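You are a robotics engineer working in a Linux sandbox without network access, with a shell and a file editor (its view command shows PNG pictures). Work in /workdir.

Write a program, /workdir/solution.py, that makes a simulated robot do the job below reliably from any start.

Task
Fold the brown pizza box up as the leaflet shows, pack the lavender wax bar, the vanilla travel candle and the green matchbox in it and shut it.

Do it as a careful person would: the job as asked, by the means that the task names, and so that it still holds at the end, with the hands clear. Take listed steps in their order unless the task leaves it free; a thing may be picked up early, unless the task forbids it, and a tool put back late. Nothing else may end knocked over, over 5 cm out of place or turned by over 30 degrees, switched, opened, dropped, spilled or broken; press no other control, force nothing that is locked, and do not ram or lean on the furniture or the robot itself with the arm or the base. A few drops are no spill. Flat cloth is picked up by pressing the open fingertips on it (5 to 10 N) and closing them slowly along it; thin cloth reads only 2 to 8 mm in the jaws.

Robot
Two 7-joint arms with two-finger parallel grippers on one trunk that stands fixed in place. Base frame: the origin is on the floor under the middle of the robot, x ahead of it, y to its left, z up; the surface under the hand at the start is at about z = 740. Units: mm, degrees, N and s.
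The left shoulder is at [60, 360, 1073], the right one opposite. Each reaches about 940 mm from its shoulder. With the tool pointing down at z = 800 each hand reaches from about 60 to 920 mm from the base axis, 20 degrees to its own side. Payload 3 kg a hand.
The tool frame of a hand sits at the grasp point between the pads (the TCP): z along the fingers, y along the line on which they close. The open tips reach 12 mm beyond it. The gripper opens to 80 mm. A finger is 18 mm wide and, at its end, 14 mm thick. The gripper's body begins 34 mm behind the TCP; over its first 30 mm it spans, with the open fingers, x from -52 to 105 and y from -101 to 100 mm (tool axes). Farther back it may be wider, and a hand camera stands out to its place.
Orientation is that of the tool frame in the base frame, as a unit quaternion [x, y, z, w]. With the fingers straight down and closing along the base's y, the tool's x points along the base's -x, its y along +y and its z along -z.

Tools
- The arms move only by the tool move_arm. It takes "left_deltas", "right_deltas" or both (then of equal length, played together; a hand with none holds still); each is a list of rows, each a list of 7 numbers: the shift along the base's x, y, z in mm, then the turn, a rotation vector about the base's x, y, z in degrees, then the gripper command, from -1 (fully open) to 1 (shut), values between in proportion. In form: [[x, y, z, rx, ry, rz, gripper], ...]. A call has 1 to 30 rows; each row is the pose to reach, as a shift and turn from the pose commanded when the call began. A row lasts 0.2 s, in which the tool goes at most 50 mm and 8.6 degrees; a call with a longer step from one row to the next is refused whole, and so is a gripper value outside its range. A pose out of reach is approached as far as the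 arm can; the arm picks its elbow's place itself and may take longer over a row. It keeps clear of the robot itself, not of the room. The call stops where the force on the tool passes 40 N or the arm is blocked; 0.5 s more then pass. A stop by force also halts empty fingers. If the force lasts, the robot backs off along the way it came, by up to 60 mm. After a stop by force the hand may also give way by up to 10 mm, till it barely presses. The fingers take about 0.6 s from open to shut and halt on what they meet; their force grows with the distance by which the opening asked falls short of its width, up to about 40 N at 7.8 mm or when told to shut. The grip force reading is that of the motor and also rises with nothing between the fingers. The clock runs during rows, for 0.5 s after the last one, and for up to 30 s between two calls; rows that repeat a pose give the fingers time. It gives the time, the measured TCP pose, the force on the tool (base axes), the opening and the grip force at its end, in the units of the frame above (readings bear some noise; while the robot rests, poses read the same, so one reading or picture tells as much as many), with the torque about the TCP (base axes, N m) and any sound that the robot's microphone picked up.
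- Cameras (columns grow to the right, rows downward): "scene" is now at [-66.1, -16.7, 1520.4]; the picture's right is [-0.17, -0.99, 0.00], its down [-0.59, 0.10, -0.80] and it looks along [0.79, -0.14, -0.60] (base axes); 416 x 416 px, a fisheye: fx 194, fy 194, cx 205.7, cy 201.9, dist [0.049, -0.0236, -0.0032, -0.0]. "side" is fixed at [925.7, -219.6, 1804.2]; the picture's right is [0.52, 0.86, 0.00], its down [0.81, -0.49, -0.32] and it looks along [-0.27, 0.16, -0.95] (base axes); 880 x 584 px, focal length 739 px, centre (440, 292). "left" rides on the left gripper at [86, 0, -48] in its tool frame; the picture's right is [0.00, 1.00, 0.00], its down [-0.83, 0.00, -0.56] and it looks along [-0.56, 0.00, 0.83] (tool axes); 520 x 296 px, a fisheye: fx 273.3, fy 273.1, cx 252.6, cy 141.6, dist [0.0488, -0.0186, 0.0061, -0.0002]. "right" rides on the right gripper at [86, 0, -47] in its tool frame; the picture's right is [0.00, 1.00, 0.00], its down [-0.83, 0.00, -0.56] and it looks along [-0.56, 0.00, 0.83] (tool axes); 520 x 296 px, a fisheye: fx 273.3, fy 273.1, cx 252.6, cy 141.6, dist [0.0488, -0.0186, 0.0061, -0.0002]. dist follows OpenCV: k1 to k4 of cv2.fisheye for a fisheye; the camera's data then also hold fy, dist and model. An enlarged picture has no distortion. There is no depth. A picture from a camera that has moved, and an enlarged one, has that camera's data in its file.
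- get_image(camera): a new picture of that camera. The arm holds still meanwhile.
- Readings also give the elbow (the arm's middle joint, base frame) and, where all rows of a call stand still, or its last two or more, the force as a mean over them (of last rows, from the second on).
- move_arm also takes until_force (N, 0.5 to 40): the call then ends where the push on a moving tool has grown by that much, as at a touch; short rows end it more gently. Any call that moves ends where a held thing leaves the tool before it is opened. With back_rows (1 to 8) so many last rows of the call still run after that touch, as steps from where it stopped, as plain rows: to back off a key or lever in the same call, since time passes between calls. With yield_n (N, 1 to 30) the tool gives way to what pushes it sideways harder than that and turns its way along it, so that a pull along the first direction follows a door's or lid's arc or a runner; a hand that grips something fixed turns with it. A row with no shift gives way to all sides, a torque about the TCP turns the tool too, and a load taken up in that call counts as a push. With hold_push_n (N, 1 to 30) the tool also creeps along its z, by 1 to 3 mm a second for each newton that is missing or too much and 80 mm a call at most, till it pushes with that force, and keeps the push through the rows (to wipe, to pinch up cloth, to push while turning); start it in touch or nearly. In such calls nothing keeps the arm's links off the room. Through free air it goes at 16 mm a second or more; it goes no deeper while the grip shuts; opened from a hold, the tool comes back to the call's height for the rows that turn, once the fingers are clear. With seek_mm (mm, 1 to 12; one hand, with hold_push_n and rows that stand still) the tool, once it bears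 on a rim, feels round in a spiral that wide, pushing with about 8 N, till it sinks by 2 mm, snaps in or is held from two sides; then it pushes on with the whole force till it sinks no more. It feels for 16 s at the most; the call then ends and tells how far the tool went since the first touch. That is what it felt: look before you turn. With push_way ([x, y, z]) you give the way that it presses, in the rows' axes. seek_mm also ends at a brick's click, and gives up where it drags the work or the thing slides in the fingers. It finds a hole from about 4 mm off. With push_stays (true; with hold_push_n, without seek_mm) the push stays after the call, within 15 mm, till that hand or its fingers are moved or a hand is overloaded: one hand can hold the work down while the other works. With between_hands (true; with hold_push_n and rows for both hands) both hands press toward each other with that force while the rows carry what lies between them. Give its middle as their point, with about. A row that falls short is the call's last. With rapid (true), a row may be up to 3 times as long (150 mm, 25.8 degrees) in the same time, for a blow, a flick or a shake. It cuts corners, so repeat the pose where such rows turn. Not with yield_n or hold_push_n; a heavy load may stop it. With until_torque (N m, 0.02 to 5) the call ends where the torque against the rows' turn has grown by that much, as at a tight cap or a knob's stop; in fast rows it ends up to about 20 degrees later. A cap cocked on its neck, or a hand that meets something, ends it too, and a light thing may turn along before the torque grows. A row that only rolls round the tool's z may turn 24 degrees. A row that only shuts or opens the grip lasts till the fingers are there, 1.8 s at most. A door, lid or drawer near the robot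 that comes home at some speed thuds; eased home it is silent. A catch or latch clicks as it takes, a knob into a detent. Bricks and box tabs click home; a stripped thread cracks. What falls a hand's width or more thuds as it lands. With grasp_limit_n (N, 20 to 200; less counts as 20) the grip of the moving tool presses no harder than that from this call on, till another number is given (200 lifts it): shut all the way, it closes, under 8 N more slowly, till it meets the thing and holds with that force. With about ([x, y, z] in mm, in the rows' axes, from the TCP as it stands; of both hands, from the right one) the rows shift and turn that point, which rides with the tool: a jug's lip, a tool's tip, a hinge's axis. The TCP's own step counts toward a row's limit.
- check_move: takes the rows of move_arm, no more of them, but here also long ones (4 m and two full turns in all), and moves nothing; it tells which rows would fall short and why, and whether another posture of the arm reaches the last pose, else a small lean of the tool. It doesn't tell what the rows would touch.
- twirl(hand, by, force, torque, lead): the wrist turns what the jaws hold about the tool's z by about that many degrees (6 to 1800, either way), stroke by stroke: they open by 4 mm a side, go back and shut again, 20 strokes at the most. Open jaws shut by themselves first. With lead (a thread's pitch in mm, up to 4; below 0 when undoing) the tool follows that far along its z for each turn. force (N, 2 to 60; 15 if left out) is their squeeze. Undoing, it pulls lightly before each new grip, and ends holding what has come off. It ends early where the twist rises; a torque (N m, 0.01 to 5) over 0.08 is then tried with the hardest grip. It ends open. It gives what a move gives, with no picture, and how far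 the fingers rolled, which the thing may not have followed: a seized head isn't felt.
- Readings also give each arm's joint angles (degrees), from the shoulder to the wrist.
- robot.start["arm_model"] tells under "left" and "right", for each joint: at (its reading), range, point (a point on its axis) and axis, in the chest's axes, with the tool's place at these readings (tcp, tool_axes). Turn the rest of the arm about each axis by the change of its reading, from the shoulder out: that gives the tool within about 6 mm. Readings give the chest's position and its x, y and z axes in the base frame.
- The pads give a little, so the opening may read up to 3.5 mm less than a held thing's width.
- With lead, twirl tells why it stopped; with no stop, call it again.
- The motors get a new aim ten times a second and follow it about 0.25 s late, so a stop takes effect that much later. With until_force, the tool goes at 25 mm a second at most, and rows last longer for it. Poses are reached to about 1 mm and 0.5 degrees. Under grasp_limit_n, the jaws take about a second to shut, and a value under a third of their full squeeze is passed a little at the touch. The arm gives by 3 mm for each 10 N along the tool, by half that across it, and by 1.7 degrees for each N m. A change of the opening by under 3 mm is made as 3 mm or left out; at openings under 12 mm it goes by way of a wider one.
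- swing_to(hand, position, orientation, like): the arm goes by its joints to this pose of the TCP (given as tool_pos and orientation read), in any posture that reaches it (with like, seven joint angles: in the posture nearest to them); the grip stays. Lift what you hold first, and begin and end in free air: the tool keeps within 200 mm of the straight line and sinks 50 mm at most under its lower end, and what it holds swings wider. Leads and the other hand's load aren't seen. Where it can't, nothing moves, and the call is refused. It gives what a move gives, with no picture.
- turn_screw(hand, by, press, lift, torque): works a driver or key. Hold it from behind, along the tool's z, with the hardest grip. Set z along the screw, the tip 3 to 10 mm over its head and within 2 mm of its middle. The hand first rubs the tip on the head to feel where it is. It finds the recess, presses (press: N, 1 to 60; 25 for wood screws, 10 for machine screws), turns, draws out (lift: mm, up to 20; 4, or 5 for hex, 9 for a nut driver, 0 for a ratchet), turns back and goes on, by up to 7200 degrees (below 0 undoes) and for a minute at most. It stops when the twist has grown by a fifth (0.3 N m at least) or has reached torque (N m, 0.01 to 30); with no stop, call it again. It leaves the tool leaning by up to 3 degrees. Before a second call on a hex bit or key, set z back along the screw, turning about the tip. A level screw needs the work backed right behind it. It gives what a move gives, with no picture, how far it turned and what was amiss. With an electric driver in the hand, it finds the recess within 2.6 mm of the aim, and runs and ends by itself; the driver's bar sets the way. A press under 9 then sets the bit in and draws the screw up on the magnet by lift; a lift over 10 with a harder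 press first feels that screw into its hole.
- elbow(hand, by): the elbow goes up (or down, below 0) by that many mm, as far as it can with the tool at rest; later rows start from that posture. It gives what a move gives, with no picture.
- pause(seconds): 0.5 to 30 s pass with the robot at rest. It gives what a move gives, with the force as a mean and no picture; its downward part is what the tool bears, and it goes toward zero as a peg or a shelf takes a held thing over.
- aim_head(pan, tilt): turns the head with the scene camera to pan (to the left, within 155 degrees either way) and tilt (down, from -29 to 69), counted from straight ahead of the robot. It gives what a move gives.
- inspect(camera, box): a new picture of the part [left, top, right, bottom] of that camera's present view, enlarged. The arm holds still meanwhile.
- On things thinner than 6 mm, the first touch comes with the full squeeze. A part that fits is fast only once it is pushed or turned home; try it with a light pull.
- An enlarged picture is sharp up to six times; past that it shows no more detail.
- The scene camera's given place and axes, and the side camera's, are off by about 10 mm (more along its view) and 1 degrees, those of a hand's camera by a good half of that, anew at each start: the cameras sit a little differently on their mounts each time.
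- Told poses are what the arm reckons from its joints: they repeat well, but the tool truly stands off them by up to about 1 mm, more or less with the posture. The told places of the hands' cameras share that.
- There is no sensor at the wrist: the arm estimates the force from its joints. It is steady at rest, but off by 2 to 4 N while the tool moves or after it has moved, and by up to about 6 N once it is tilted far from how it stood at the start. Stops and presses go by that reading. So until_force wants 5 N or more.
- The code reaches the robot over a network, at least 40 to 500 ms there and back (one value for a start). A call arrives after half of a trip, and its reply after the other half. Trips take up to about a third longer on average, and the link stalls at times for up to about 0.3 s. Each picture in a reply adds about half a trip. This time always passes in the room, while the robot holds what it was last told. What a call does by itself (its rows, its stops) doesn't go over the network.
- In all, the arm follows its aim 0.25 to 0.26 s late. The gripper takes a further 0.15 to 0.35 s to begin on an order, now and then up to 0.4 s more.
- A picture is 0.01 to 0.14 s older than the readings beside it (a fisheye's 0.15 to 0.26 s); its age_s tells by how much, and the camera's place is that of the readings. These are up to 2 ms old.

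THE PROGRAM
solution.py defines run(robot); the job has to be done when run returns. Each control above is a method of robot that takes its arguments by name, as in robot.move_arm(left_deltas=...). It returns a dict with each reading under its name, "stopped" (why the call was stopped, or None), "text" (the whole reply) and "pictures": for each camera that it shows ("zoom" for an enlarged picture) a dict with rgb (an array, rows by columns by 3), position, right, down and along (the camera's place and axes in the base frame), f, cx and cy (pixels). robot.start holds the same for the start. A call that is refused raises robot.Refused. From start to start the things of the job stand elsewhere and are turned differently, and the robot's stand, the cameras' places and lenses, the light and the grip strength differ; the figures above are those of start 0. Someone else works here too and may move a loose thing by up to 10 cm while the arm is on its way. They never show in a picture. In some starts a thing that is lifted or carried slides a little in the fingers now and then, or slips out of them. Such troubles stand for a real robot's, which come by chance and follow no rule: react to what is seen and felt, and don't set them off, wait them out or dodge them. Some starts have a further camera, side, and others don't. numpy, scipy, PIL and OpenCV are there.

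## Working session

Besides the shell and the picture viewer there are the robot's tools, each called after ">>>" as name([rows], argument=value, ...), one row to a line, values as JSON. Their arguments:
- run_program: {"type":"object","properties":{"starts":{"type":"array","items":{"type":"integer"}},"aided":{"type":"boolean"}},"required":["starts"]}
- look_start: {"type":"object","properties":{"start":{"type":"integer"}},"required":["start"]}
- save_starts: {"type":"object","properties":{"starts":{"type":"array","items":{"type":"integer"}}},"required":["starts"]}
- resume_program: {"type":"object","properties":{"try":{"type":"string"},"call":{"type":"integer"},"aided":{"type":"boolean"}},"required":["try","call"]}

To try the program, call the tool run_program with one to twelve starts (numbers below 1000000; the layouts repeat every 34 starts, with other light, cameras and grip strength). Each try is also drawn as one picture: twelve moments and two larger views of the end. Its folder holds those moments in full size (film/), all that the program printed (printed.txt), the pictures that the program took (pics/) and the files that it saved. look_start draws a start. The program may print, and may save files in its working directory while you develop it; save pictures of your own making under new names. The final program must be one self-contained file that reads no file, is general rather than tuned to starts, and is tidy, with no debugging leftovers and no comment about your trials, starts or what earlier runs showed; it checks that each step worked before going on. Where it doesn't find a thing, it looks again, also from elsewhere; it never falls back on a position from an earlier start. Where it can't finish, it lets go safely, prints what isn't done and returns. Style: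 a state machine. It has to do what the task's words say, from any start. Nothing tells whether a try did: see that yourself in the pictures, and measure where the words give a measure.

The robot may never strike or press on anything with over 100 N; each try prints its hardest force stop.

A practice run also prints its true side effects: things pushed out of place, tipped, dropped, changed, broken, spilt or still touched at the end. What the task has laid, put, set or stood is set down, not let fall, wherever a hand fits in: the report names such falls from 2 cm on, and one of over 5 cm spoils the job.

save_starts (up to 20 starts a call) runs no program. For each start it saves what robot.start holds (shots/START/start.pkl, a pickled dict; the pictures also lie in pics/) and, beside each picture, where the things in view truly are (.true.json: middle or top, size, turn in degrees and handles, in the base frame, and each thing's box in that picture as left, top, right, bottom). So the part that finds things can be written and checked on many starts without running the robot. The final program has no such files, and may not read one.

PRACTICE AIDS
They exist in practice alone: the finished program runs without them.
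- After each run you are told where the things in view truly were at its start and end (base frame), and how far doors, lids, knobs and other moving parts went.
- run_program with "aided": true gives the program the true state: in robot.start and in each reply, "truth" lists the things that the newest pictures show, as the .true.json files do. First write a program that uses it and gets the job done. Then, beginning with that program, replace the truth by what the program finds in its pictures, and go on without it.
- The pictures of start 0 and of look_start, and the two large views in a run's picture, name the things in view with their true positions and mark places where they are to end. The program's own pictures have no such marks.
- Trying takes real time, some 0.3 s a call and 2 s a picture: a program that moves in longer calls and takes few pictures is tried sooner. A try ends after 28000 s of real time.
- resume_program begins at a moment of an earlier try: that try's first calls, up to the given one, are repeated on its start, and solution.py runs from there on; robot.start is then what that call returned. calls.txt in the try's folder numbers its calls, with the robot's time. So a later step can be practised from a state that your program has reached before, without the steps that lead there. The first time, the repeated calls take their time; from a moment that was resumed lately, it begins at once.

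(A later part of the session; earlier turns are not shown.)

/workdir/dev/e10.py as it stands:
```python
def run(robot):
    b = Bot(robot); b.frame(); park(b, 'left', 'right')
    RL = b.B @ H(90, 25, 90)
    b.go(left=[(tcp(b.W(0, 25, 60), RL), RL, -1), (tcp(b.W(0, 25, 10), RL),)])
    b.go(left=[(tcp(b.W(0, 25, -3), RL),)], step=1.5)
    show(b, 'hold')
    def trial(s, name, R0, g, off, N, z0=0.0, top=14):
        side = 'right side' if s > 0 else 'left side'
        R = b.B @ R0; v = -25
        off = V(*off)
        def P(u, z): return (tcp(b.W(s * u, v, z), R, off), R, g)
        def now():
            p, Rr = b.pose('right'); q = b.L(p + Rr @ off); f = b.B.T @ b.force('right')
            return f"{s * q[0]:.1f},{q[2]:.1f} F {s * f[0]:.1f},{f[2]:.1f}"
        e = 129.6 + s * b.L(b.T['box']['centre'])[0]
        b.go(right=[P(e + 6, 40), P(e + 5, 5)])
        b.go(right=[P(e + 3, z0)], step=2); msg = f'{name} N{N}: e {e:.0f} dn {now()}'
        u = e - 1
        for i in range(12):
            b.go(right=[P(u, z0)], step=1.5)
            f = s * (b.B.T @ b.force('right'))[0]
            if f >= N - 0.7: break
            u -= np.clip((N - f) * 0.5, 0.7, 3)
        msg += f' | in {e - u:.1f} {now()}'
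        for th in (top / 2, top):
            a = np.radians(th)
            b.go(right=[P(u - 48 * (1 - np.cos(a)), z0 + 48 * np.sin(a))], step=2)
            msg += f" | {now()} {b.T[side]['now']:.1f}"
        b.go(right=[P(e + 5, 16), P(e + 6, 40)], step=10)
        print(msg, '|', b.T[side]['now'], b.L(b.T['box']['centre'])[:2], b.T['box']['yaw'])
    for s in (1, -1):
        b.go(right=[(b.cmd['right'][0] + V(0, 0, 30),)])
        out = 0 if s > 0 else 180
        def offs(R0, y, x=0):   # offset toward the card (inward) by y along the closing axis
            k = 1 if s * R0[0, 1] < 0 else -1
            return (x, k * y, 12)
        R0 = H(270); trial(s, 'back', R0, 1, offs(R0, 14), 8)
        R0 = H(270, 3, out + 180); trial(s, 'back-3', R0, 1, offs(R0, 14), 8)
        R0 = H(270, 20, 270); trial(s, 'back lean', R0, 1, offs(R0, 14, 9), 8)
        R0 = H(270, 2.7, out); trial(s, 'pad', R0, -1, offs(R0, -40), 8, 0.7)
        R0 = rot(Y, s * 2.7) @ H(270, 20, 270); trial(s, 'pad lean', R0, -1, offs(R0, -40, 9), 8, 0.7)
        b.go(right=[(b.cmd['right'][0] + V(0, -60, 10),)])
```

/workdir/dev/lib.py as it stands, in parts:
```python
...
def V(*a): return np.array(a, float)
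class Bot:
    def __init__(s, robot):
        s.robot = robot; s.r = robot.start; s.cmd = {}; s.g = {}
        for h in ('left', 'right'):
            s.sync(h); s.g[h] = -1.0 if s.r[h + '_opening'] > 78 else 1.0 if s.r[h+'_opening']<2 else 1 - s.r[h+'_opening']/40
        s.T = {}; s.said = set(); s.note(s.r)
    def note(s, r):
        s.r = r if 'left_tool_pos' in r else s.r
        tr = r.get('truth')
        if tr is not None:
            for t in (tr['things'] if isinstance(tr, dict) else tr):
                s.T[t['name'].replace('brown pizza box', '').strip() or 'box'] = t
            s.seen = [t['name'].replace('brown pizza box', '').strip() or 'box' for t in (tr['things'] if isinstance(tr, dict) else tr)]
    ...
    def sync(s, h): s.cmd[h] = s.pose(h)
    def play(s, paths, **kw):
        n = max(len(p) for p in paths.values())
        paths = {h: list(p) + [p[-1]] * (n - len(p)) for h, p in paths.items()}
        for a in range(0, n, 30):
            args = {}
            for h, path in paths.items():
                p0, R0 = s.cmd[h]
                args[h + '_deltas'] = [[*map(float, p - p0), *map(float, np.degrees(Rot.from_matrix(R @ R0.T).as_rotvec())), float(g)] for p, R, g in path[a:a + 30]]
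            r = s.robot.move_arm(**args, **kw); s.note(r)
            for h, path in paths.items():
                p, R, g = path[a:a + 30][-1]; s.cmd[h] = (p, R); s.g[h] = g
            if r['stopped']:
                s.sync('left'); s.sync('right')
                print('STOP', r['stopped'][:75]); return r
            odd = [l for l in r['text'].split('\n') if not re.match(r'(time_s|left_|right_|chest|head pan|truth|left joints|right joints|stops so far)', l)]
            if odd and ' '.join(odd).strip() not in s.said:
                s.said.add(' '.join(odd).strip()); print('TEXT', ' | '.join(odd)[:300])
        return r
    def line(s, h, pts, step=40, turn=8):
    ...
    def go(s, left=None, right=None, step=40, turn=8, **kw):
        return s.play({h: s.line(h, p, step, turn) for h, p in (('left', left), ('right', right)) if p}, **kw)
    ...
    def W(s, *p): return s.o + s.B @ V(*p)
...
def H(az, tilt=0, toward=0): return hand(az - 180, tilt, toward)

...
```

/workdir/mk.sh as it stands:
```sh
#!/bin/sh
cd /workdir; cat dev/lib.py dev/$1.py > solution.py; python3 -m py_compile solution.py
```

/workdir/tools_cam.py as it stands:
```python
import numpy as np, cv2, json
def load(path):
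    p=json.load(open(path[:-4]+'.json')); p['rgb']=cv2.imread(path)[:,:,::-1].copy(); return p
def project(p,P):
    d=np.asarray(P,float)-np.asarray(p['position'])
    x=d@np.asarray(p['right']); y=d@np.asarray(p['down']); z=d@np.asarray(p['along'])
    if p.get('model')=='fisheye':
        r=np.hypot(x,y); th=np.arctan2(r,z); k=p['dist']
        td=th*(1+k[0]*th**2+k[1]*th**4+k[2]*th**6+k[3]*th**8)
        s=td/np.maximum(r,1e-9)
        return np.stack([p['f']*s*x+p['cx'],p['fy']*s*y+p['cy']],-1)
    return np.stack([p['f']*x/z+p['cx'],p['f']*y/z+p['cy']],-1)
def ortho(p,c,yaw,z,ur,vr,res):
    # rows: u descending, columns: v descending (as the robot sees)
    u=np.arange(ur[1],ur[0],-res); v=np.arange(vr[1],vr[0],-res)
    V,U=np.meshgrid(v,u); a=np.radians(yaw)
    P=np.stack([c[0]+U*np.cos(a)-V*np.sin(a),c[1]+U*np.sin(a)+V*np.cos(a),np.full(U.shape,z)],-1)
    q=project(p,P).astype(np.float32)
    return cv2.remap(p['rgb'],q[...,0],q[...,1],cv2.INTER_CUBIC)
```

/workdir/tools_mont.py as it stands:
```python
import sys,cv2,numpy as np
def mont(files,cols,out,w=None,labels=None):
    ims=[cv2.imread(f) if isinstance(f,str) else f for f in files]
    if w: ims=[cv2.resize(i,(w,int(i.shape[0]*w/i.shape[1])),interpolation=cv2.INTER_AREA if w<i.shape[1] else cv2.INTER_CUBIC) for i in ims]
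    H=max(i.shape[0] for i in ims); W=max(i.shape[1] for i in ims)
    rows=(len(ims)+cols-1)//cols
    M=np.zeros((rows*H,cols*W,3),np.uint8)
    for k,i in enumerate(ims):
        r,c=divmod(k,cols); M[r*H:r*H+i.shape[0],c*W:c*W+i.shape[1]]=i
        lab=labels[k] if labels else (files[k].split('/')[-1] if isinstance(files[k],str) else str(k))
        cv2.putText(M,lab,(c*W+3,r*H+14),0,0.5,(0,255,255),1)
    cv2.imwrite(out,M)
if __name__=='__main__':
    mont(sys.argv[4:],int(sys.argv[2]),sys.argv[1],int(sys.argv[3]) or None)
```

>>> run_program(starts=[28], aided=true)

```text
start 28: the program ran to its end; ended at 279 s after 178 calls; force stops 1, the hardest at 40 N; side effects: none; picture: runs/022_start28/film.png
truly, at the start (base frame, mm): brown pizza box middle [598.0, 5.0, 741.0], turned 0.0 degrees; lavender wax bar middle [671.0, -320.0, 749.0], turned -143.0 degrees; brown pizza box inside top [598.0, 7.0, 743.0], turned 0.0 degrees; vanilla travel candle middle [507.0, -354.0, 751.0], turned -128.0 degrees; green matchbox middle [715.0, -224.0, 748.0], turned -108.0 degrees; brown pizza box left side middle [493.0, 4.0, 741.0], turned to 0.0 degrees (shut 90.0, open 0.0); brown pizza box left back ear middle [492.0, 114.0, 741.0], turned to 0.0 degrees (shut 90.0, open 0.0); brown pizza box back wall middle [598.0, 116.0, 741.0], turned to -0.0 degrees (shut 90.0, open 0.0); brown pizza box left front ear middle [493.0, -108.0, 741.0], turned to -0.0 degrees (shut 90.0, open 0.0); brown pizza box left lid wing middle [501.0, 224.0, 741.0], turned to 0.0 degrees (shut 90.0, open 0.0); brown pizza box front wall middle [599.0, -106.0, 741.0], turned to -0.0 degrees (shut 90.0, open 0.0); brown pizza box lid middle [597.0, 221.0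, 741.0], turned to 0.0 degrees (shut 90.0, open 0.0); brown pizza box wall top middle [599.0, -133.0, 741.0], turned to -0.0 degrees (shut 90.0, open 0.0); brown pizza box right side middle [704.0, 6.0, 741.0], turned to 0.0 degrees (shut 90.0, open 0.0); brown pizza box right back ear middle [703.0, 116.0, 741.0], turned to 0.0 degrees (shut 90.0, open 0.0); brown pizza box inner wall middle [599.0, -160.0, 741.0], turned to 0.0 degrees (shut 90.0, open 0.0)
truly, at the end (base frame, mm): brown pizza box middle [573.0, 14.0, 741.0], turned -5.0 degrees; lavender wax bar middle [671.0, -320.0, 749.0], turned -143.0 degrees; brown pizza box inside top [573.0, 16.0, 743.0], turned -5.0 degrees; vanilla travel candle middle [507.0, -354.0, 751.0], turned -128.0 degrees; green matchbox middle [715.0, -224.0, 748.0], turned -108.0 degrees; brown pizza box right side middle [678.0, 6.0, 742.0], turned to 0.9 degrees (shut 90.0, open 0.0); brown pizza box back wall middle [582.0, 125.0, 742.0], turned to 0.0 degrees (shut 90.0, open 0.0); brown pizza box right back ear middle [687.0, 116.0, 742.0], turned to 0.0 degrees (shut 90.0, open 0.0); brown pizza box right front ear middle [669.0, -106.0, 742.0], turned to 0.0 degrees (shut 90.0, open 0.0); brown pizza box left side middle [468.0, 23.0, 742.0], turned to 0.0 degrees (shut 90.0, open 0.0); brown pizza box front wall middle [564.0, -96.0, 742.0], turned to 0.0 degrees (shut 90.0, open 0.0); brown pizza box wall top middle [562.0, -123.0, 742.0], turned to -0.0 degrees (shut 90.0, open 0.0); brown pizza box inner wall middle [560.0, -150.0, 742.0], turned to -0.0 degrees (shut 90.0, open 0.0); brown pizza box left back ear middle [477.0, 133.0, 742.0], turned to 0.0 degrees (shut 90.0, open 0.0); brown pizza box left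 front ear middle [459.0, -89.0, 742.0], turned to 0.0 degrees (shut 90.0, open 0.0); brown pizza box lid middle [591.0, 230.0, 742.0], turned to -0.0 degrees (shut 90.0, open 0.0)
truly, parts that move: brown pizza box left side turns from 90 (shut) to 0 (open) degrees: 0 at the start, 0 to 0.1 on the way, 0 at the end; brown pizza box left back ear turns from 90 (shut) to 0 (open) degrees: 0 at the start, 0 to 0.1 on the way, 0 at the end; brown pizza box back wall turns from 90 (shut) to 0 (open) degrees: -0 at the start, -0 to 0.1 on the way, 0 at the end; brown pizza box left front ear turns from 90 (shut) to 0 (open) degrees: -0 at the start, -0 to -0 on the way, 0 at the end; brown pizza box left lid wing turns from 90 (shut) to 0 (open) degrees: 0 at the start, 0 to 0 on the way, 0 at the end; brown pizza box front wall turns from 90 (shut) to 0 (open) degrees: -0 at the start, -0 to -0 on the way, 0 at the end; brown pizza box lid turns from 90 (shut) to 0 (open) degrees: 0 at the start, -0.1 to 0 on the way, -0 at the end; brown pizza box wall top turns from 90 (shut) to 0 (open) degrees: -0 at the start, -0 to -0 on the way, -0 at the end
ow 2 (row 2: the arm would meet the other arm; short by 3.0 mm and 0.0 degrees) | hardest press of base, trunk or arm so far: 33 N
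TEXT right hand out of reach, approached as far as the arm can: row 2 (row 2: the arm would meet the other arm; short by 4.0 mm and 0.0 degrees) | hardest press of base, trunk or arm so far: 33 N
back N8: e 131 dn -160.5,276.8 F -0.5,-1.2 | in 37.0 125.3,4.6 F -0.7,-0.1 | 125.3,4.6 F -0.7,-0.1 0.0 | 125.3,4.6 F -0.9,0.0 0.0 | 0.0 [6. 1.] 1.0
back-3 N8: e 136 dn 174.3,0.2 F 4.4,10.9 | in 1.0 172.1,0.0 F 10.5,9.4 | 169.1,0.1 F 3.8,2.5 0.0 | 166.0,4.0 F -0.4,-0.6 0.0 | 0.0 [6. 1.] 1.0
STOP stopped in row 4 (right hand): the force on the tool passed its limit at 40
back lean N8: e 136 dn 140.0,-0.1 F 1.1,-0.2 | in 37.0 102.6,0.3 F 0.1,-0.1 | 99.1,5.5 F 0.8,-0.2 1.0 | 98.5,11.7 F 0.6,-0.4 1.0 | 1.0 [-27.  10.] -5.0
TEXT right hand out of reach, approached as far as the arm can: row 2 (row 2: the arm would meet the other arm; short by 13.0 mm and 3.0 degrees) | hardest press of base, trunk or arm so far: 33 N
pad N8: e 103 dn 149.6,37.1 F -0.2,-0.1 | in 37.0 112.7,37.4 F -0.6,-0.6 | 109.2,43.1 F 0.8,-0.3 1.0 | 108.3,48.7 F 0.3,-0.8 1.0 | 1.0 [-26.  10.] -5.0
pad lean N8: e 104 dn 150.8,36.7 F 0.0,0.1 | in 37.0 113.8,36.6 F -0.7,0.7 | 110.2,42.5 F -0.7,-0.8 0.9 | 109.1,48.4 F -0.5,-0.9 0.9 | 0.9 [-26.  10.] -5.0
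TEXT right hand out of reach, approached as far as the arm can: row 6 (row 6: the arm would meet the other arm; short by 38.0 mm and 3.0 degrees) | hardest press of base, trunk or arm so far: 33 N
TEXT right hand out of reach, approached as far as the arm can: row 1 (row 1: the arm would meet the other arm; short by 7.0 mm and 0.0 degrees) | hardest press of base, trunk or arm so far: 33 N
back N8: e 156 dn 44.8,83.7 F 0.4,0.0 | in 36.8 7.6,83.6 F 2.3,-0.2 | 4.0,89.3 F 1.5,-1.0 0.0 | 2.6,95.5 F 0.1,-0.8 0.0 | 0.0 [-26.  10.] -5.0
back-3 N8: e 156 dn 2.4,55.2 F -0.0,-0.2 | in 37.0 -34.6,55.5 F 0.6,-0.2 | -38.5,61.3 F 0.2,-1.0 0.0 | -39.2,66.6 F 0.6,-0.7 0.0 | 0.0 [-25.  10.] -5.0
back lean N8: e 155 dn 1.0,54.1 F -0.2,0.4 | in 37.0 -35.8,54.7 F 0.2,0.6 | -39.2,60.1 F 0.3,0.0 0.0 | -40.7,66.2 F -0.2,-1.4 0.0 | 0.0 [-25.  10.] -5.0
pad N8: e 155 dn 1.1,55.2 F -0.2,0.8 | in 37.0 -35.6,55.4 F 0.7,-1.1 | -39.2,61.6 F 0.1,-0.6 0.0 | -40.7,67.1 F 0.5,-1.2 0.0 | 0.0 [-25.  10.] -5.0
pad lean N8: e 155 dn 0.5,54.1 F 0.1,-0.3 | in 37.0 -35.7,54.7 F -0.1,-1.7 | -39.3,59.9 F -0.2,-1.3 0.0 | -40.9,66.5 F 0.2,-1.5 0.0 | 0.0 [-25.   9.] -5.0
```

```bash
cd /workdir; python3 - <<'EOF'
s=open('dev/lib.py').read()
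s=s.replace("""            if odd and ' '""","""            if 'out of reach' in r['text']:
                s.sync('left'); s.sync('right'); print('SHORT', ' | '.join(odd)[:300]); raise Abort
            if odd and ' '""")
s=s.replace("class Bot:","class Abort(Exception): pass\nclass Bot:")
s+='''
def run(robot):
    try: main(robot)
    except Abort: print('aborted')
'''
open('dev/lib.py','w').write(s)
s=open('dev/e10.py').read()
s=s.replace("def run(robot)","def main(robot)")
s=s.replace("""        b.go(right=[(b.cmd['right'][0] + V(0, 0, 30),)])
""","""        b.go(right=[(b.W(s * 145, -180, 60), b.B @ H(270), 1)])
""")
s=s.replace("V(0, -60, 10)","V(0, -160, 10)").replace("v = -25","v = -25 if s > 0 else -50")
s=s.replace("        R = b.B @ R0;","        if s < 0 and 'lean' not in name: return\n        R = b.B @ R0;")
s=s.replace("b.go(right=[P(e + 6, 40), P(e + 5, 5)])","b.go(right=[P(e + 6, 25), P(e + 5, 5)])").replace("P(e + 6, 40)], step=10","P(e + 6, 25)], step=10")
s=s.replace("for i in range(12)","for i in range(7)")
open('dev/e10.py','w').write(s)
EOF
./mk.sh e10
```

```text
(no output)
```

>>> run_program(starts=[28], aided=true)

```text
start 28: the program ran to its end; ended at 15 s after 5 calls; force stops 0; side effects: order box is still touched; picture: runs/023_start28/film.png
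truly, at the start (base frame, mm): brown pizza box middle [598.0, 5.0, 741.0], turned 0.0 degrees; lavender wax bar middle [671.0, -320.0, 749.0], turned -143.0 degrees; brown pizza box inside top [598.0, 7.0, 743.0], turned 0.0 degrees; vanilla travel candle middle [507.0, -354.0, 751.0], turned -128.0 degrees; green matchbox middle [715.0, -224.0, 748.0], turned -108.0 degrees; brown pizza box left side middle [493.0, 4.0, 741.0], turned to 0.0 degrees (shut 90.0, open 0.0); brown pizza box left back ear middle [492.0, 114.0, 741.0], turned to 0.0 degrees (shut 90.0, open 0.0); brown pizza box back wall middle [598.0, 116.0, 741.0], turned to -0.0 degrees (shut 90.0, open 0.0); brown pizza box left front ear middle [493.0, -108.0, 741.0], turned to -0.0 degrees (shut 90.0, open 0.0); brown pizza box left lid wing middle [501.0, 224.0, 741.0], turned to 0.0 degrees (shut 90.0, open 0.0); brown pizza box front wall middle [599.0, -106.0, 741.0], turned to -0.0 degrees (shut 90.0, open 0.0); brown pizza box lid middle [597.0, 221.0, 741.0], turned to 0.0 degrees (shut 90.0, open 0.0); brown pizza box wall top middle [599.0, -133.0, 741.0], turned to -0.0 degrees (shut 90.0, open 0.0); brown pizza box right side middle [704.0, 6.0, 741.0], turned to 0.0 degrees (shut 90.0, open 0.0); brown pizza box right back ear middle [703.0, 116.0, 741.0], turned to 0.0 degrees (shut 90.0, open 0.0); brown pizza box inner wall middle [599.0, -160.0, 741.0], turned to 0.0 degrees (shut 90.0, open 0.0)
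truly, at the end (base frame, mm): brown pizza box middle [599.0, 5.0, 741.0], turned 0.0 degrees; lavender wax bar middle [671.0, -320.0, 749.0], turned -143.0 degrees; brown pizza box inside top [599.0, 6.0, 743.0], turned 0.0 degrees; vanilla travel candle middle [507.0, -354.0, 751.0], turned -128.0 degrees; green matchbox middle [715.0, -224.0, 748.0], turned -108.0 degrees; brown pizza box right side middle [704.0, 5.0, 741.0], turned to 0.1 degrees (shut 90.0, open 0.0); brown pizza box back wall middle [598.0, 116.0, 741.0], turned to 0.1 degrees (shut 90.0, open 0.0); brown pizza box right front ear middle [705.0, -107.0, 742.0], turned to -0.0 degrees (shut 90.0, open 0.0); brown pizza box left side middle [493.0, 4.0, 741.0], turned to 0.1 degrees (shut 90.0, open 0.0); brown pizza box left back ear middle [493.0, 114.0, 741.0], turned to 0.1 degrees (shut 90.0, open 0.0); brown pizza box right back ear middle [704.0, 116.0, 741.0], turned to 0.1 degrees (shut 90.0, open 0.0); brown pizza box front wall middle [599.0, -106.0, 742.0], turned to -0.0 degrees (shut 90.0, open 0.0); brown pizza box wall top middle [600.0, -133.0, 742.0], turned to -0.0 degrees (shut 90.0, open 0.0); brown pizza box left front ear middle [494.0, -108.0, 742.0], turned to -0.0 degrees (shut 90.0, open 0.0); brown pizza box lid middle [597.0, 221.0, 742.0], turned to -0.1 degrees (shut 90.0, open 0.0); brown pizza box inner wall middle [600.0, -160.0, 742.0], turned to -0.0 degrees (shut 90.0, open 0.0)
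truly, parts that move: brown pizza box left side turns from 90 (shut) to 0 (open) degrees: 0 at the start, 0 to 0.1 on the way, 0.1 at the end; brown pizza box left back ear turns from 90 (shut) to 0 (open) degrees: 0 at the start, 0 to 0.1 on the way, 0.1 at the end; brown pizza box back wall turns from 90 (shut) to 0 (open) degrees: -0 at the start, -0 to 0.1 on the way, 0.1 at the end; brown pizza box left front ear turns from 90 (shut) to 0 (open) degrees: -0 at the start, -0 to -0 on the way, -0 at the end; brown pizza box left lid wing turns from 90 (shut) to 0 (open) degrees: 0 at the start, 0 to 0 on the way, 0 at the end; brown pizza box front wall turns from 90 (shut) to 0 (open) degrees: -0 at the start, -0 to -0 on the way, -0 at the end; brown pizza box lid turns from 90 (shut) to 0 (open) degrees: 0 at the start, -0.1 to 0 on the way, -0.1 at the end; brown pizza box wall top turns from 90 (shut) to 0 (open) degrees: -0 at the start, -0 to -0 on the way, -0 at the end
hold L [ 0.2 25.   6.9] [-7.3  3.8 22.5] R [-148.5 -424.8  248.4] [-0.4 -1.4  0.2] [0. 0. 1.] 0.0 0 
SHORT right hand out of reach, approached as far as the arm can: row 4 (row 4: the arm would meet the other arm; short by 10.0 mm and 0.0 degrees)
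aborted
```

```bash
cd /workdir; python3 - <<'EOF'
import pickle, numpy as np
s=pickle.load(open('shots/28/start.pkl','rb'))
for h in ('left','right'):
    print(h)
    m=s['arm_model'][h]
    for k,v in m.items():
        if isinstance(v,list) and isinstance(v[0],dict):
            for j in v: print('  ',j)
        else: print(k,v)
print({k:v for k,v in s.items() if k not in('arm_model','pictures','text','truth')})
EOF
ls runs/023_start28/film
```

```text
left
at [27.76, 0.68, 8.5, 128.52, -0.12, 50.76, 36.35]
range [[-164.0, 164.0], [-99.0, 99.0], [-164.0, 164.0], [6.0, 174.0], [-164.0, 164.0], [-33.0, 179.0], [-209.0, 119.0]]
point [[60.0, 360.0, 0.0], [60.0, 360.0, 0.0], [63.3, 358.2, 316.0], [129.9, 309.4, 315.0], [411.7, 102.3, 136.3], [411.7, 102.3, 136.3], [482.6, 50.1, 29.3]]
axis [[0.0, 0.0, -1.0], [0.4658, 0.8849, 0.0], [-0.0106, 0.0056, -0.9999], [0.5915, 0.8063, -0.0018], [-0.6242, 0.4594, 0.6319], [0.5926, 0.8055, -0.0002], [-0.0005, 0.0006, 1.0]]
slides [False, False, False, False, False, False, False]
tcp [482.6, 50.0, -70.7]
tool_axes [[-1.0, -0.0001, -0.0005], [-0.0001, 1.0, -0.0006], [0.0005, -0.0006, -1.0]]
right
at [-3.02, -6.87, 0.71, 134.76, 0.1, 52.11, -2.38]
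range [[-164.0, 164.0], [-99.0, 99.0], [-164.0, 164.0], [6.0, 174.0], [-164.0, 164.0], [-33.0, 179.0], [-209.0, 119.0]]
point [[60.0, -360.0, 0.0], [60.0, -360.0, 0.0], [22.3, -358.0, 313.7], [104.1, -361.3, 323.6], [457.5, -375.8, 152.9], [457.5, -375.8, 152.9], [545.4, -379.5, 45.8]]
axis [[0.0, 0.0, 1.0], [0.0527, 0.9986, 0.0], [-0.1194, 0.0063, 0.9928], [0.0404, 0.9992, -0.0015], [0.7885, -0.0328, -0.6142], [0.0414, 0.9991, -0.0001], [-0.0001, -0.0001, -1.0]]
slides [False, False, False, False, False, False, False]
tcp [545.4, -379.5, -54.2]
tool_axes [[-1.0, -0.0002, 0.0001], [-0.0002, 1.0, -0.0001], [-0.0001, -0.0001, -1.0]]
{'stopped': None, 'time_s': 0.0, 'left_tool_pos': [482.6, 50.1, 1002.4], 'left_orientation': [0.0, 1.0, 0.0, 0.0], 'left_contact_force': [0.0, 0.0, 0.0], 'left_wrist_torque': [0.0, 0.0, 0.0], 'left_opening': 80.0, 'left_grasp_force': 0.2, 'left_joint angles': [27.8, 0.7, 8.5, 128.5, -0.1, 50.8, 36.3], 'left_elbow': [130.0, 308.9, 1387.9], 'right_tool_pos': [545.4, -379.6, 1018.6], 'right_orientation': [0.0, 1.0, 0.0, 0.0], 'right_contact_force': [0.0, 0.0, 0.0], 'right_wrist_torque': [0.0, 0.0, 0.0], 'right_opening': 80.0, 'right_grasp_force': 0.1, 'right_joint angles': [-3.0, -6.9, 0.7, 134.8, 0.1, 52.1, -2.4], 'right_elbow': [104.0, -360.9, 1397.0], 'chest position': [-0.0, -0.0, 1073.1], 'chest axes': [[1.0, 0.0, 0.0], [0.0, 1.0, 0.0], [0.0, 0.0, 1.0]], 'head pan, tilt': [-30.8, 49.2]}
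00_0s.png
01_0s.png
02_7s.png
03_7s.png
04_7s.png
05_7s.png
06_12s.png
07_12s.png
08_12s.png
09_12s.png
10_15s.png
11_15s.png
```

View /workdir/runs/023_start28/film.png

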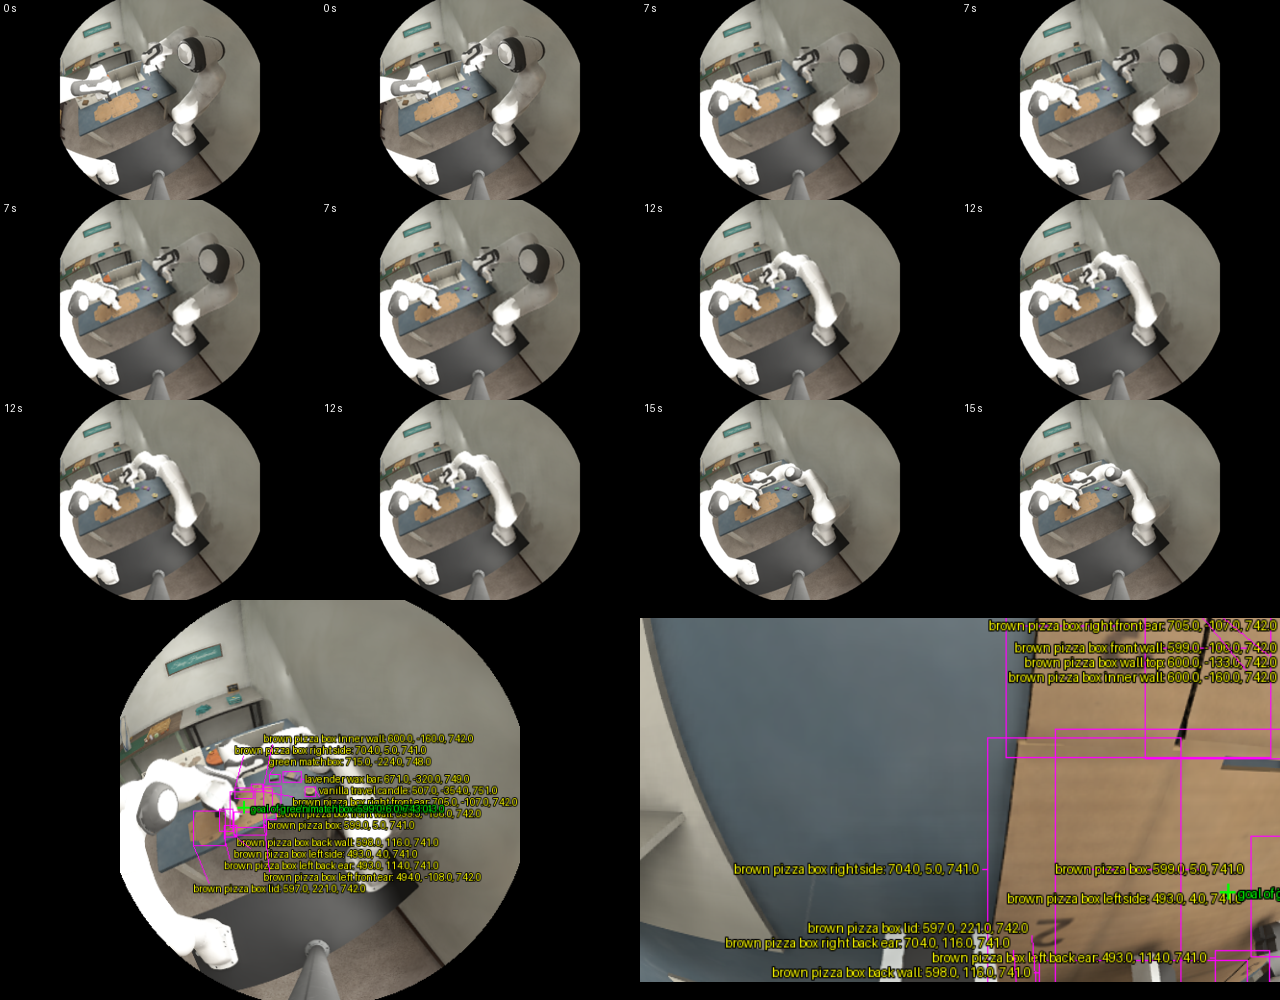

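```bash
cd /workdir; python3 - <<'EOF'
s=open('dev/lib.py').read()
s=s.replace("""        s.r = r if 'left_tool_pos' in r else s.r
""","""        s.r = r if 'left_tool_pos' in r else s.r
        LOG.append({k: v for k, v in r.items() if k not in ('pictures', 'arm_model')})
""")
s=s.replace("class Abort","LOG = []\nclass Abort")
s=s.replace("    except Abort: print('aborted')\n","    except Abort: print('aborted')\n    finally: pickle.dump(LOG, open('log.pkl', 'wb'))\n")
open('dev/lib.py','w').write(s)
s=open('dev/e10.py').read()
s=s.replace("v = -25 if s > 0 else -50","v = -25 if 'lean' in name else -55")
s=s.replace("        b.go(right=[P(e + 6, 25), P(e + 5, 5)])","        b.go(right=[(P(e + 6, 25)[0] - 50 * Y, R, g), P(e + 6, 25), P(e + 5, 5)])")
s=s.replace("P(e + 6, 25)], step=10","P(e + 6, 25), (P(e + 6, 25)[0] - 50 * Y,)], step=10")
open('dev/e10.py','w').write(s)
EOF
./mk.sh e10
```

```text
(no output)
```

>>> run_program(starts=[28], aided=true)

```text
start 28: the program ran to its end; ended at 130 s after 72 calls; force stops 0; side effects: none; picture: runs/024_start28/film.png
truly, at the start (base frame, mm): brown pizza box middle [598.0, 5.0, 741.0], turned 0.0 degrees; lavender wax bar middle [671.0, -320.0, 749.0], turned -143.0 degrees; brown pizza box inside top [598.0, 7.0, 743.0], turned 0.0 degrees; vanilla travel candle middle [507.0, -354.0, 751.0], turned -128.0 degrees; green matchbox middle [715.0, -224.0, 748.0], turned -108.0 degrees; brown pizza box left side middle [493.0, 4.0, 741.0], turned to 0.0 degrees (shut 90.0, open 0.0); brown pizza box left back ear middle [492.0, 114.0, 741.0], turned to 0.0 degrees (shut 90.0, open 0.0); brown pizza box back wall middle [598.0, 116.0, 741.0], turned to -0.0 degrees (shut 90.0, open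 0.0); brown pizza box left front ear middle [493.0, -108.0, 741.0], turned to -0.0 degrees (shut 90.0, open 0.0); brown pizza box left lid wing middle [501.0, 224.0, 741.0], turned to 0.0 degrees (shut 90.0, open 0.0); brown pizza box front wall middle [599.0, -106.0, 741.0], turned to -0.0 degrees (shut 90.0, open 0.0); brown pizza box lid middle [597.0, 221.0, 741.0], turned to 0.0 degrees (shut 90.0, open 0.0); brown pizza box wall top middle [599.0, -133.0, 741.0], turned to -0.0 degrees (shut 90.0, open 0.0); brown pizza box right side middle [704.0, 6.0, 741.0], turned to 0.0 degrees (shut 90.0, open 0.0); brown pizza box right back ear middle [703.0, 116.0, 741.0], turned to 0.0 degrees (shut 90.0, open 0.0); brown pizza box inner wall middle [599.0, -160.0, 741.0], turned to 0.0 degrees (shut 90.0, open 0.0)
truly, at the end (base frame, mm): brown pizza box middle [619.0, 17.0, 741.0], turned 1.0 degrees; lavender wax bar middle [671.0, -320.0, 749.0], turned -143.0 degrees; brown pizza box inside top [619.0, 18.0, 743.0], turned 1.0 degrees; vanilla travel candle middle [507.0, -354.0, 751.0], turned -128.0 degrees; green matchbox middle [715.0, -224.0, 748.0], turned -108.0 degrees; brown pizza box left front ear middle [514.0, -97.0, 742.0], turned to 0.2 degrees (shut 90.0, open 0.0); brown pizza box left side middle [513.0, 16.0, 742.0], turned to 0.1 degrees (shut 90.0, open 0.0); brown pizza box back wall middle [617.0, 128.0, 741.0], turned to -0.0 degrees (shut 90.0, open 0.0); brown pizza box wall top middle [620.0, -121.0, 741.0], turned to -0.0 degrees (shut 90.0, open 0.0); brown pizza box right side middle [724.0, 18.0, 742.0], turned to 0.0 degrees (shut 90.0, open 0.0); brown pizza box left back ear middle [512.0, 126.0, 742.0], turned to 0.1 degrees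 (shut 90.0, open 0.0); brown pizza box inner wall middle [620.0, -148.0, 741.0], turned to -0.0 degrees (shut 90.0, open 0.0); brown pizza box front wall middle [620.0, -94.0, 741.0], turned to 0.0 degrees (shut 90.0, open 0.0); brown pizza box right back ear middle [723.0, 128.0, 742.0], turned to 0.1 degrees (shut 90.0, open 0.0); brown pizza box right front ear middle [725.0, -95.0, 742.0], turned to 0.0 degrees (shut 90.0, open 0.0); brown pizza box lid middle [616.0, 233.0, 741.0], turned to -0.0 degrees (shut 90.0, open 0.0)
truly, parts that move: brown pizza box left side turns from 90 (shut) to 0 (open) degrees: 0 at the start, -0.1 to 0.1 on the way, 0.1 at the end; brown pizza box left back ear turns from 90 (shut) to 0 (open) degrees: 0 at the start, 0 to 0.1 on the way, 0.1 at the end; brown pizza box back wall turns from 90 (shut) to 0 (open) degrees: -0 at the start, -0.1 to 0.1 on the way, -0 at the end; brown pizza box left front ear turns from 90 (shut) to 0 (open) degrees: -0 at the start, -0 to 0.2 on the way, 0.2 at the end; brown pizza box left lid wing turns from 90 (shut) to 0 (open) degrees: 0 at the start, 0 to 0 on the way, 0 at the end; brown pizza box front wall turns from 90 (shut) to 0 (open) degrees: -0 at the start, -0 to -0 on the way, 0 at the end; brown pizza box lid turns from 90 (shut) to 0 (open) degrees: 0 at the start, -0.1 to 0 on the way, -0 at the end; brown pizza box wall top turns from 90 (shut) to 0 (open) degrees: -0 at the start, -0 to -0 on the way, -0 at the end
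hold L [ 0.3 24.9  6.9] [-7.5  4.1 22.5] R [-148.5 -424.8  248.4] [-0.7 -1.3  0.1] [0. 0. 1.] 0.0 0 
back N8: e 131 dn 134.1,0.4 F 0.4,-0.1 | in 4.9 128.6,0.7 F 7.7,-0.7 | 128.0,5.4 F 7.3,-2.7 6.4 | 126.6,11.2 F 8.9,-3.8 12.7 | 0.1 [ 0. -1.] 0.0
back-3 N8: e 130 dn 132.4,0.1 F 0.7,1.6 | in 4.0 128.1,1.2 F 8.3,-1.0 | 127.4,6.3 F 7.5,-3.1 7.4 | 126.5,10.8 F 7.8,-4.4 12.6 | 0.0 [ 0. -1.] 0.0
back lean N8: e 130 dn 132.7,0.1 F -0.6,0.8 | in 4.8 127.6,1.0 F 8.3,-0.3 | 127.1,5.9 F 7.6,-2.3 7.0 | 126.1,11.4 F 7.2,-1.7 13.7 | 0.1 [ 0. -1.] 0.0
pad N8: e 130 dn 132.6,1.2 F 0.6,0.1 | in 4.0 128.3,2.2 F 8.8,0.0 | 127.7,6.7 F 8.5,-2.0 7.0 | 126.5,12.5 F 8.9,-2.9 13.8 | 0.1 [ 0. -2.] -1.0
pad lean N8: e 130 dn 132.3,1.1 F 0.3,0.3 | in 4.0 128.2,2.0 F 8.1,0.0 | 127.4,6.5 F 7.6,-1.8 7.0 | 126.4,11.7 F 7.9,-2.3 13.0 | 0.1 [-1. -2.] -1.0
STOP stopped in row 5 (right hand): the arm was blocked (forearm on something ou
STOP stopped in row 2 (right hand): the arm was blocked; the commanded pose is n
STOP stopped in row 2 (right hand): the arm was blocked; the commanded pose is n
TEXT the right forearm leant on something, up to 8 N
back lean N8: e 130 dn 131.5,3.2 F -3.2,9.3 | in 14.3 118.3,2.7 F 4.8,8.8 | 114.2,5.0 F 1.0,-0.2 -0.0 | 113.6,10.4 F 1.3,-1.0 -0.0 | 0.0 [1. 8.] -3.0
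pad lean N8: e 129 dn 131.9,1.4 F -0.0,-0.7 | in 22.0 110.1,1.4 F 0.3,-0.6 | 106.0,6.6 F -0.4,-0.8 0.1 | 105.3,13.0 F -0.6,-0.6 0.1 | 0.1 [21. 12.] 1.0
STOP stopped in row 4 (right hand): the arm was blocked (forearm on something ou
```

```bash
cd /workdir; ls runs/024_start28; python3 - <<'EOF'
import pickle
L=pickle.load(open('runs/024_start28/log.pkl','rb'))
for i,r in enumerate(L):
    if r.get('stopped') or i in (3,8): print(i,r['stopped'],r['right_tool_pos'],r['right_joint angles'],r['right_elbow'],r['left_joint angles'],r['left_elbow'])
EOF
python3 tools_mont.py v/a.png 3 500 $(ls runs/024_start28/film/*.png | tail -6)
```

```text
calls.txt
film
film.png
log.pkl
pics
printed.txt
solution.py
3 None [449.4, -419.8, 1000.4] [3.5, -21.7, -12.4, 152.3, -6.0, 48.9, -94.2] [18.9, -380.1, 1396.1] [32.0, 41.5, -2.0, 109.7, 57.6, 27.2, -111.3] [291.0, 219.0, 1255.1]
8 None [741.0, -50.2, 752.5] [2.5, 67.8, 33.3, 68.3, -38.9, 54.3, -48.6] [376.0, -301.1, 1129.1] [31.9, 41.5, -1.9, 109.6, 57.5, 27.3, -111.3] [291.9, 219.0, 1254.8]
42 stopped in row 5 (right hand): the arm was blocked (forearm on something outside); the commanded pose is now the measured one [693.8, -216.9, 791.3] [-46.3, 73.7, 64.5, 99.7, -56.5, 51.4, -54.3] [330.2, -535.1, 1127.8] [31.6, 41.6, -1.5, 109.4, 57.0, 27.5, -111.5] [292.1, 219.8, 1255.1]
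43 stopped in row 2 (right hand): the arm was blocked; the commanded pose is now the measured one [673.9, -213.2, 790.8] [-47.3, 70.9, 63.7, 104.4, -58.2, 49.6, -50.8] [324.7, -537.9, 1142.1] [31.6, 41.5, -1.5, 109.5, 57.0, 27.4, -111.5] [292.1, 219.8, 1255.1]
44 stopped in row 2 (right hand): the arm was blocked; the commanded pose is now the measured one [665.5, -205.9, 790.6] [-47.4, 70.4, 63.6, 106.1, -58.6, 48.6, -49.7] [324.0, -538.0, 1144.0] [31.6, 41.5, -1.5, 109.5, 57.0, 27.5, -111.5] [292.1, 219.8, 1255.1]
72 stopped in row 4 (right hand): the arm was blocked (forearm on something outside); the commanded pose is now the measured one [501.0, -130.7, 786.3] [-47.7, 55.6, 58.0, 134.8, -74.6, 25.0, -23.8] [304.0, -524.0, 1215.1] [31.4, 41.5, -1.2, 109.5, 56.8, 27.3, -111.4] [292.1, 219.8, 1255.1]
```

View /workdir/v/a.png

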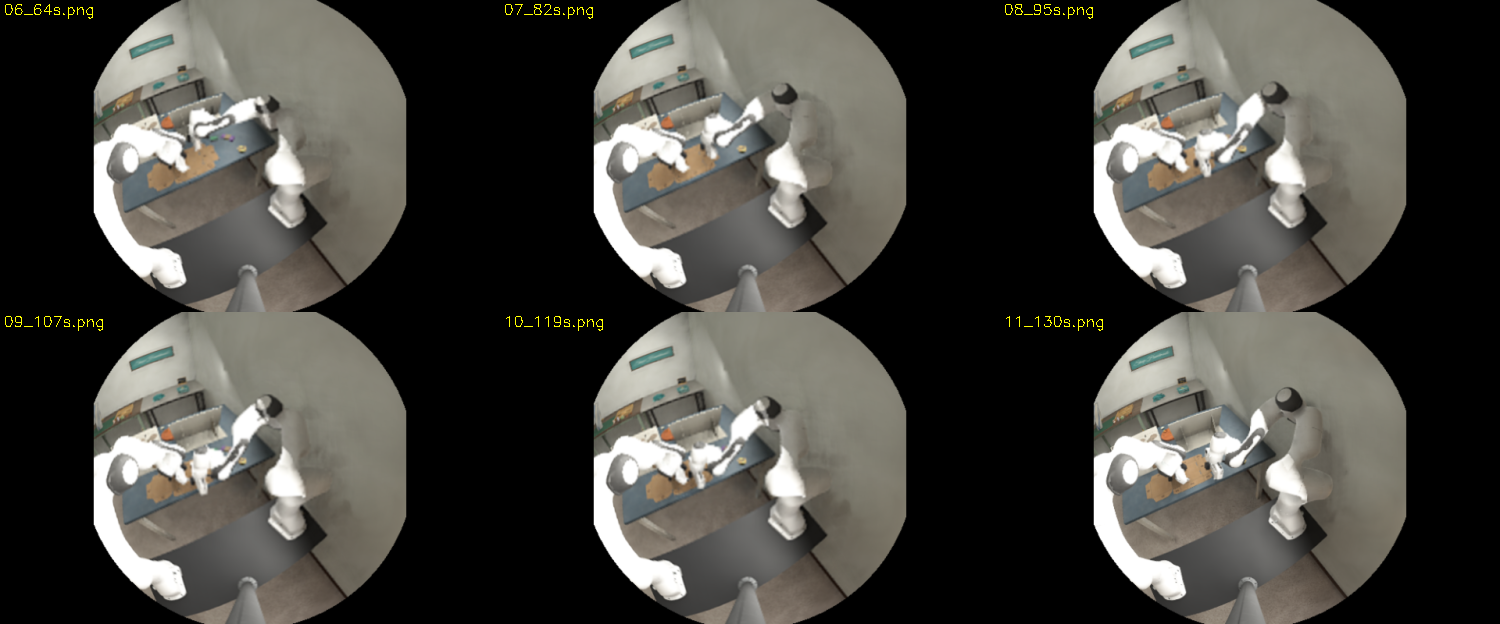

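```bash
cd /workdir; cat > tools_kin.py <<'EOF'
import numpy as np, pickle
from scipy.spatial.transform import Rotation as Rot
def fk(model, q, chest=(0,0,1073)):
    R=np.eye(3); t=np.zeros(3); pts=[]; axes=[]
    for a0,p,ax,a in zip(model['at'],model['point'],model['axis'],q):
        p=R@np.array(p)+t; ax=R@np.array(ax); ax/=np.linalg.norm(ax)
        Q=Rot.from_rotvec(ax*np.radians(a-a0)).as_matrix()
        R=Q@R; t=Q@(t-p)+p; pts.append(p+chest); axes.append(ax)
    return np.array(pts),np.array(axes),R@np.array(model['tcp'])+t+chest,R@np.array(model['tool_axes']).T
def swivel(pts):
    S,E,W=pts[0],pts[3],pts[4]; d=(W-S)/np.linalg.norm(W-S)
    e=E-S; e-=d*(e@d); up=np.array([0,0,1.])-d*d[2]; up/=np.linalg.norm(up)
    return np.degrees(np.arctan2(np.cross(up,e)@d, up@e))
EOF
python3 - <<'EOF'
import pickle, numpy as np
from tools_kin import *
np.set_printoptions(precision=0,suppress=True,linewidth=200)
m=pickle.load(open('shots/28/start.pkl','rb'))['arm_model']
L=pickle.load(open('runs/024_start28/log.pkl','rb'))
last=None
for i,r in enumerate(L):
    pts,ax,p,R=fk(m['right'],r['right_joint angles'])
    s=swivel(pts)
    if last is None or abs(s-last)>1.5: print(i,np.array(r['right_tool_pos']),p-r['right_tool_pos'],'lean',np.degrees(np.arcsin(-R[:2,2])),'sw %.0f'%s,np.array(r['right_joint angles']),pts[3]); last=s
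EOF
```

```text
0 [ 545. -380. 1019.] [-0.  0.  0.] lean [0. 0.] sw -0 [ -3.  -7.   1. 135.   0.  52.  -2.] [ 104. -361. 1397.]
1 [ 450. -419. 1000.] [ 0. -0.  0.] lean [-0. -0.] sw 5 [  4. -22. -12. 152.  -6.  49. -94.] [  19. -380. 1396.]
4 [ 743. -176.  800.] [ 0. -1. -0.] lean [-0.  0.] sw -1 [ 16.  48.  -2.  87.   2.  45. -76.] [ 340. -280. 1222.]
5 [748. -50. 759.] [ 1. -1. -0.] lean [-0.  0.] sw 25 [  7.  66.  27.  66. -31.  54. -53.] [ 372. -285. 1132.]
7 [742. -50. 752.] [ 1. -1. -0.] lean [-0.  0.] sw 29 [  4.  68.  32.  67. -37.  54. -50.] [ 375. -296. 1128.]
8 [741. -50. 752.] [ 0. -0. -0.] lean [-0. -0.] sw 31 [  2.  68.  33.  68. -39.  54. -49.] [ 376. -301. 1129.]
9 [740. -51. 753.] [-0.  0. -0.] lean [-0.  0.] sw 33 [  1.  68.  35.  68. -41.  55. -48.] [ 377. -305. 1127.]
11 [738. -51. 763.] [ 0. -0. -1.] lean [-0.  0.] sw 36 [ -1.  68.  39.  70. -44.  56. -46.] [ 378. -314. 1131.]
13 [746. -49. 758.] [ 0. -0. -1.] lean [-3. -0.] sw 34 [  0.  68.  36.  69. -45.  53. -46.] [ 378. -309. 1128.]
17 [739. -50. 759.] [ 0. -0. -1.] lean [-3. -0.] sw 36 [ -2.  68.  39.  72. -48.  53. -44.] [ 378. -319. 1133.]
18 [738. -51. 764.] [-0.  0. -1.] lean [-3. -0.] sw 38 [ -3.  68.  41.  73. -50.  54. -43.] [ 379. -324. 1134.]
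20 [747. -16. 760.] [ 0.  0. -0.] lean [  0. -20.] sw 50 [ -9.  76.  50.  70. -41.  46. -54.] [ 386. -347. 1095.]
28 [693. -50. 758.] [ 0.  0. -0.] lean [ 3. -0.] sw 60 [-16.  77.  61.  79. -68.  66. -35.] [ 385. -376. 1104.]
29 [691. -50. 755.] [ 0.  1. -0.] lean [ 3. -0.] sw 62 [-16.  79.  62.  79. -70.  67. -35.] [ 385. -379. 1098.]
30 [688. -50. 755.] [ 1. -1. -0.] lean [ 2. -0.] sw 64 [-17.  80.  64.  80. -72.  68. -34.] [ 385. -384. 1095.]
32 [686. -50. 760.] [ 1. -1. -0.] lean [ 2. -0.] sw 66 [-18.  80.  66.  81. -73.  69. -33.] [ 385. -389. 1093.]
35 [693. -15. 762.] [ 1. -0. -0.] lean [  2. -20.] sw 68 [-22.  84.  65.  83. -64.  52. -40.] [ 383. -408. 1074.]
42 [ 694. -217.  791.] [-0.  1. -1.] lean [  2. -20.] sw 62 [-46.  74.  64. 100. -56.  51. -54.] [ 330. -535. 1128.]
43 [ 674. -213.  791.] [-0.  0. -0.] lean [  2. -18.] sw 59 [-47.  71.  64. 104. -58.  50. -51.] [ 325. -538. 1142.]
45 [ 622. -167.  783.] [ 1. -0.  0.] lean [  2. -19.] sw 57 [-46.  68.  62. 114. -62.  43. -43.] [ 324. -533. 1156.]
47 [533. -88. 768.] [ 0. -0. -1.] lean [  1. -19.] sw 54 [-40.  65.  59. 124. -72.  34. -24.] [ 337. -504. 1169.]
48 [488. -48. 760.] [0. 0. 0.] lean [  1. -20.] sw 52 [-35.  64.  57. 127. -78.  30. -13.] [ 347. -479. 1173.]
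59 [449. -66. 779.] [ 0. -0.  0.] lean [  0. -20.] sw 49 [-40.  58.  58. 136. -81.  26.  -9.] [ 328. -493. 1204.]
60 [504. -15. 762.] [-0. -0.  0.] lean [ -2. -20.] sw 52 [-30.  65.  56. 122. -81.  29. -10.] [ 359. -452. 1167.]
71 [503. -66. 782.] [0. 0. 0.] lean [ -2. -20.] sw 50 [-39.  60.  58. 129. -78.  28. -15.] [ 335. -490. 1192.]
72 [ 501. -131.  786.] [ 1. -1.  0.] lean [ -2. -20.] sw 47 [-48.  56.  58. 135. -75.  25. -24.] [ 304. -524. 1215.]
```

```bash
cd /workdir
python3 - <<'EOF'
import cv2, numpy as np
from tools_cam import *
from tools_mont import mont
ims=[];lab=[]
for s in range(0,34,2):
    p=load(f'shots/{s}/pics/000_side.png')
    o=ortho(p,(600,0),0,740,(-250,600),(-800,800),4)
    o=o[:,:,::-1].copy()
    for y in range(-600,601,200): cv2.line(o,(int((800-y)/4),0),(int((800-y)/4),8),(0,0,255),1)
    ims.append(o); lab.append(str(s))
mont(ims,4,'v/a.png',None,lab)
EOF
```

```text
(no output)
```

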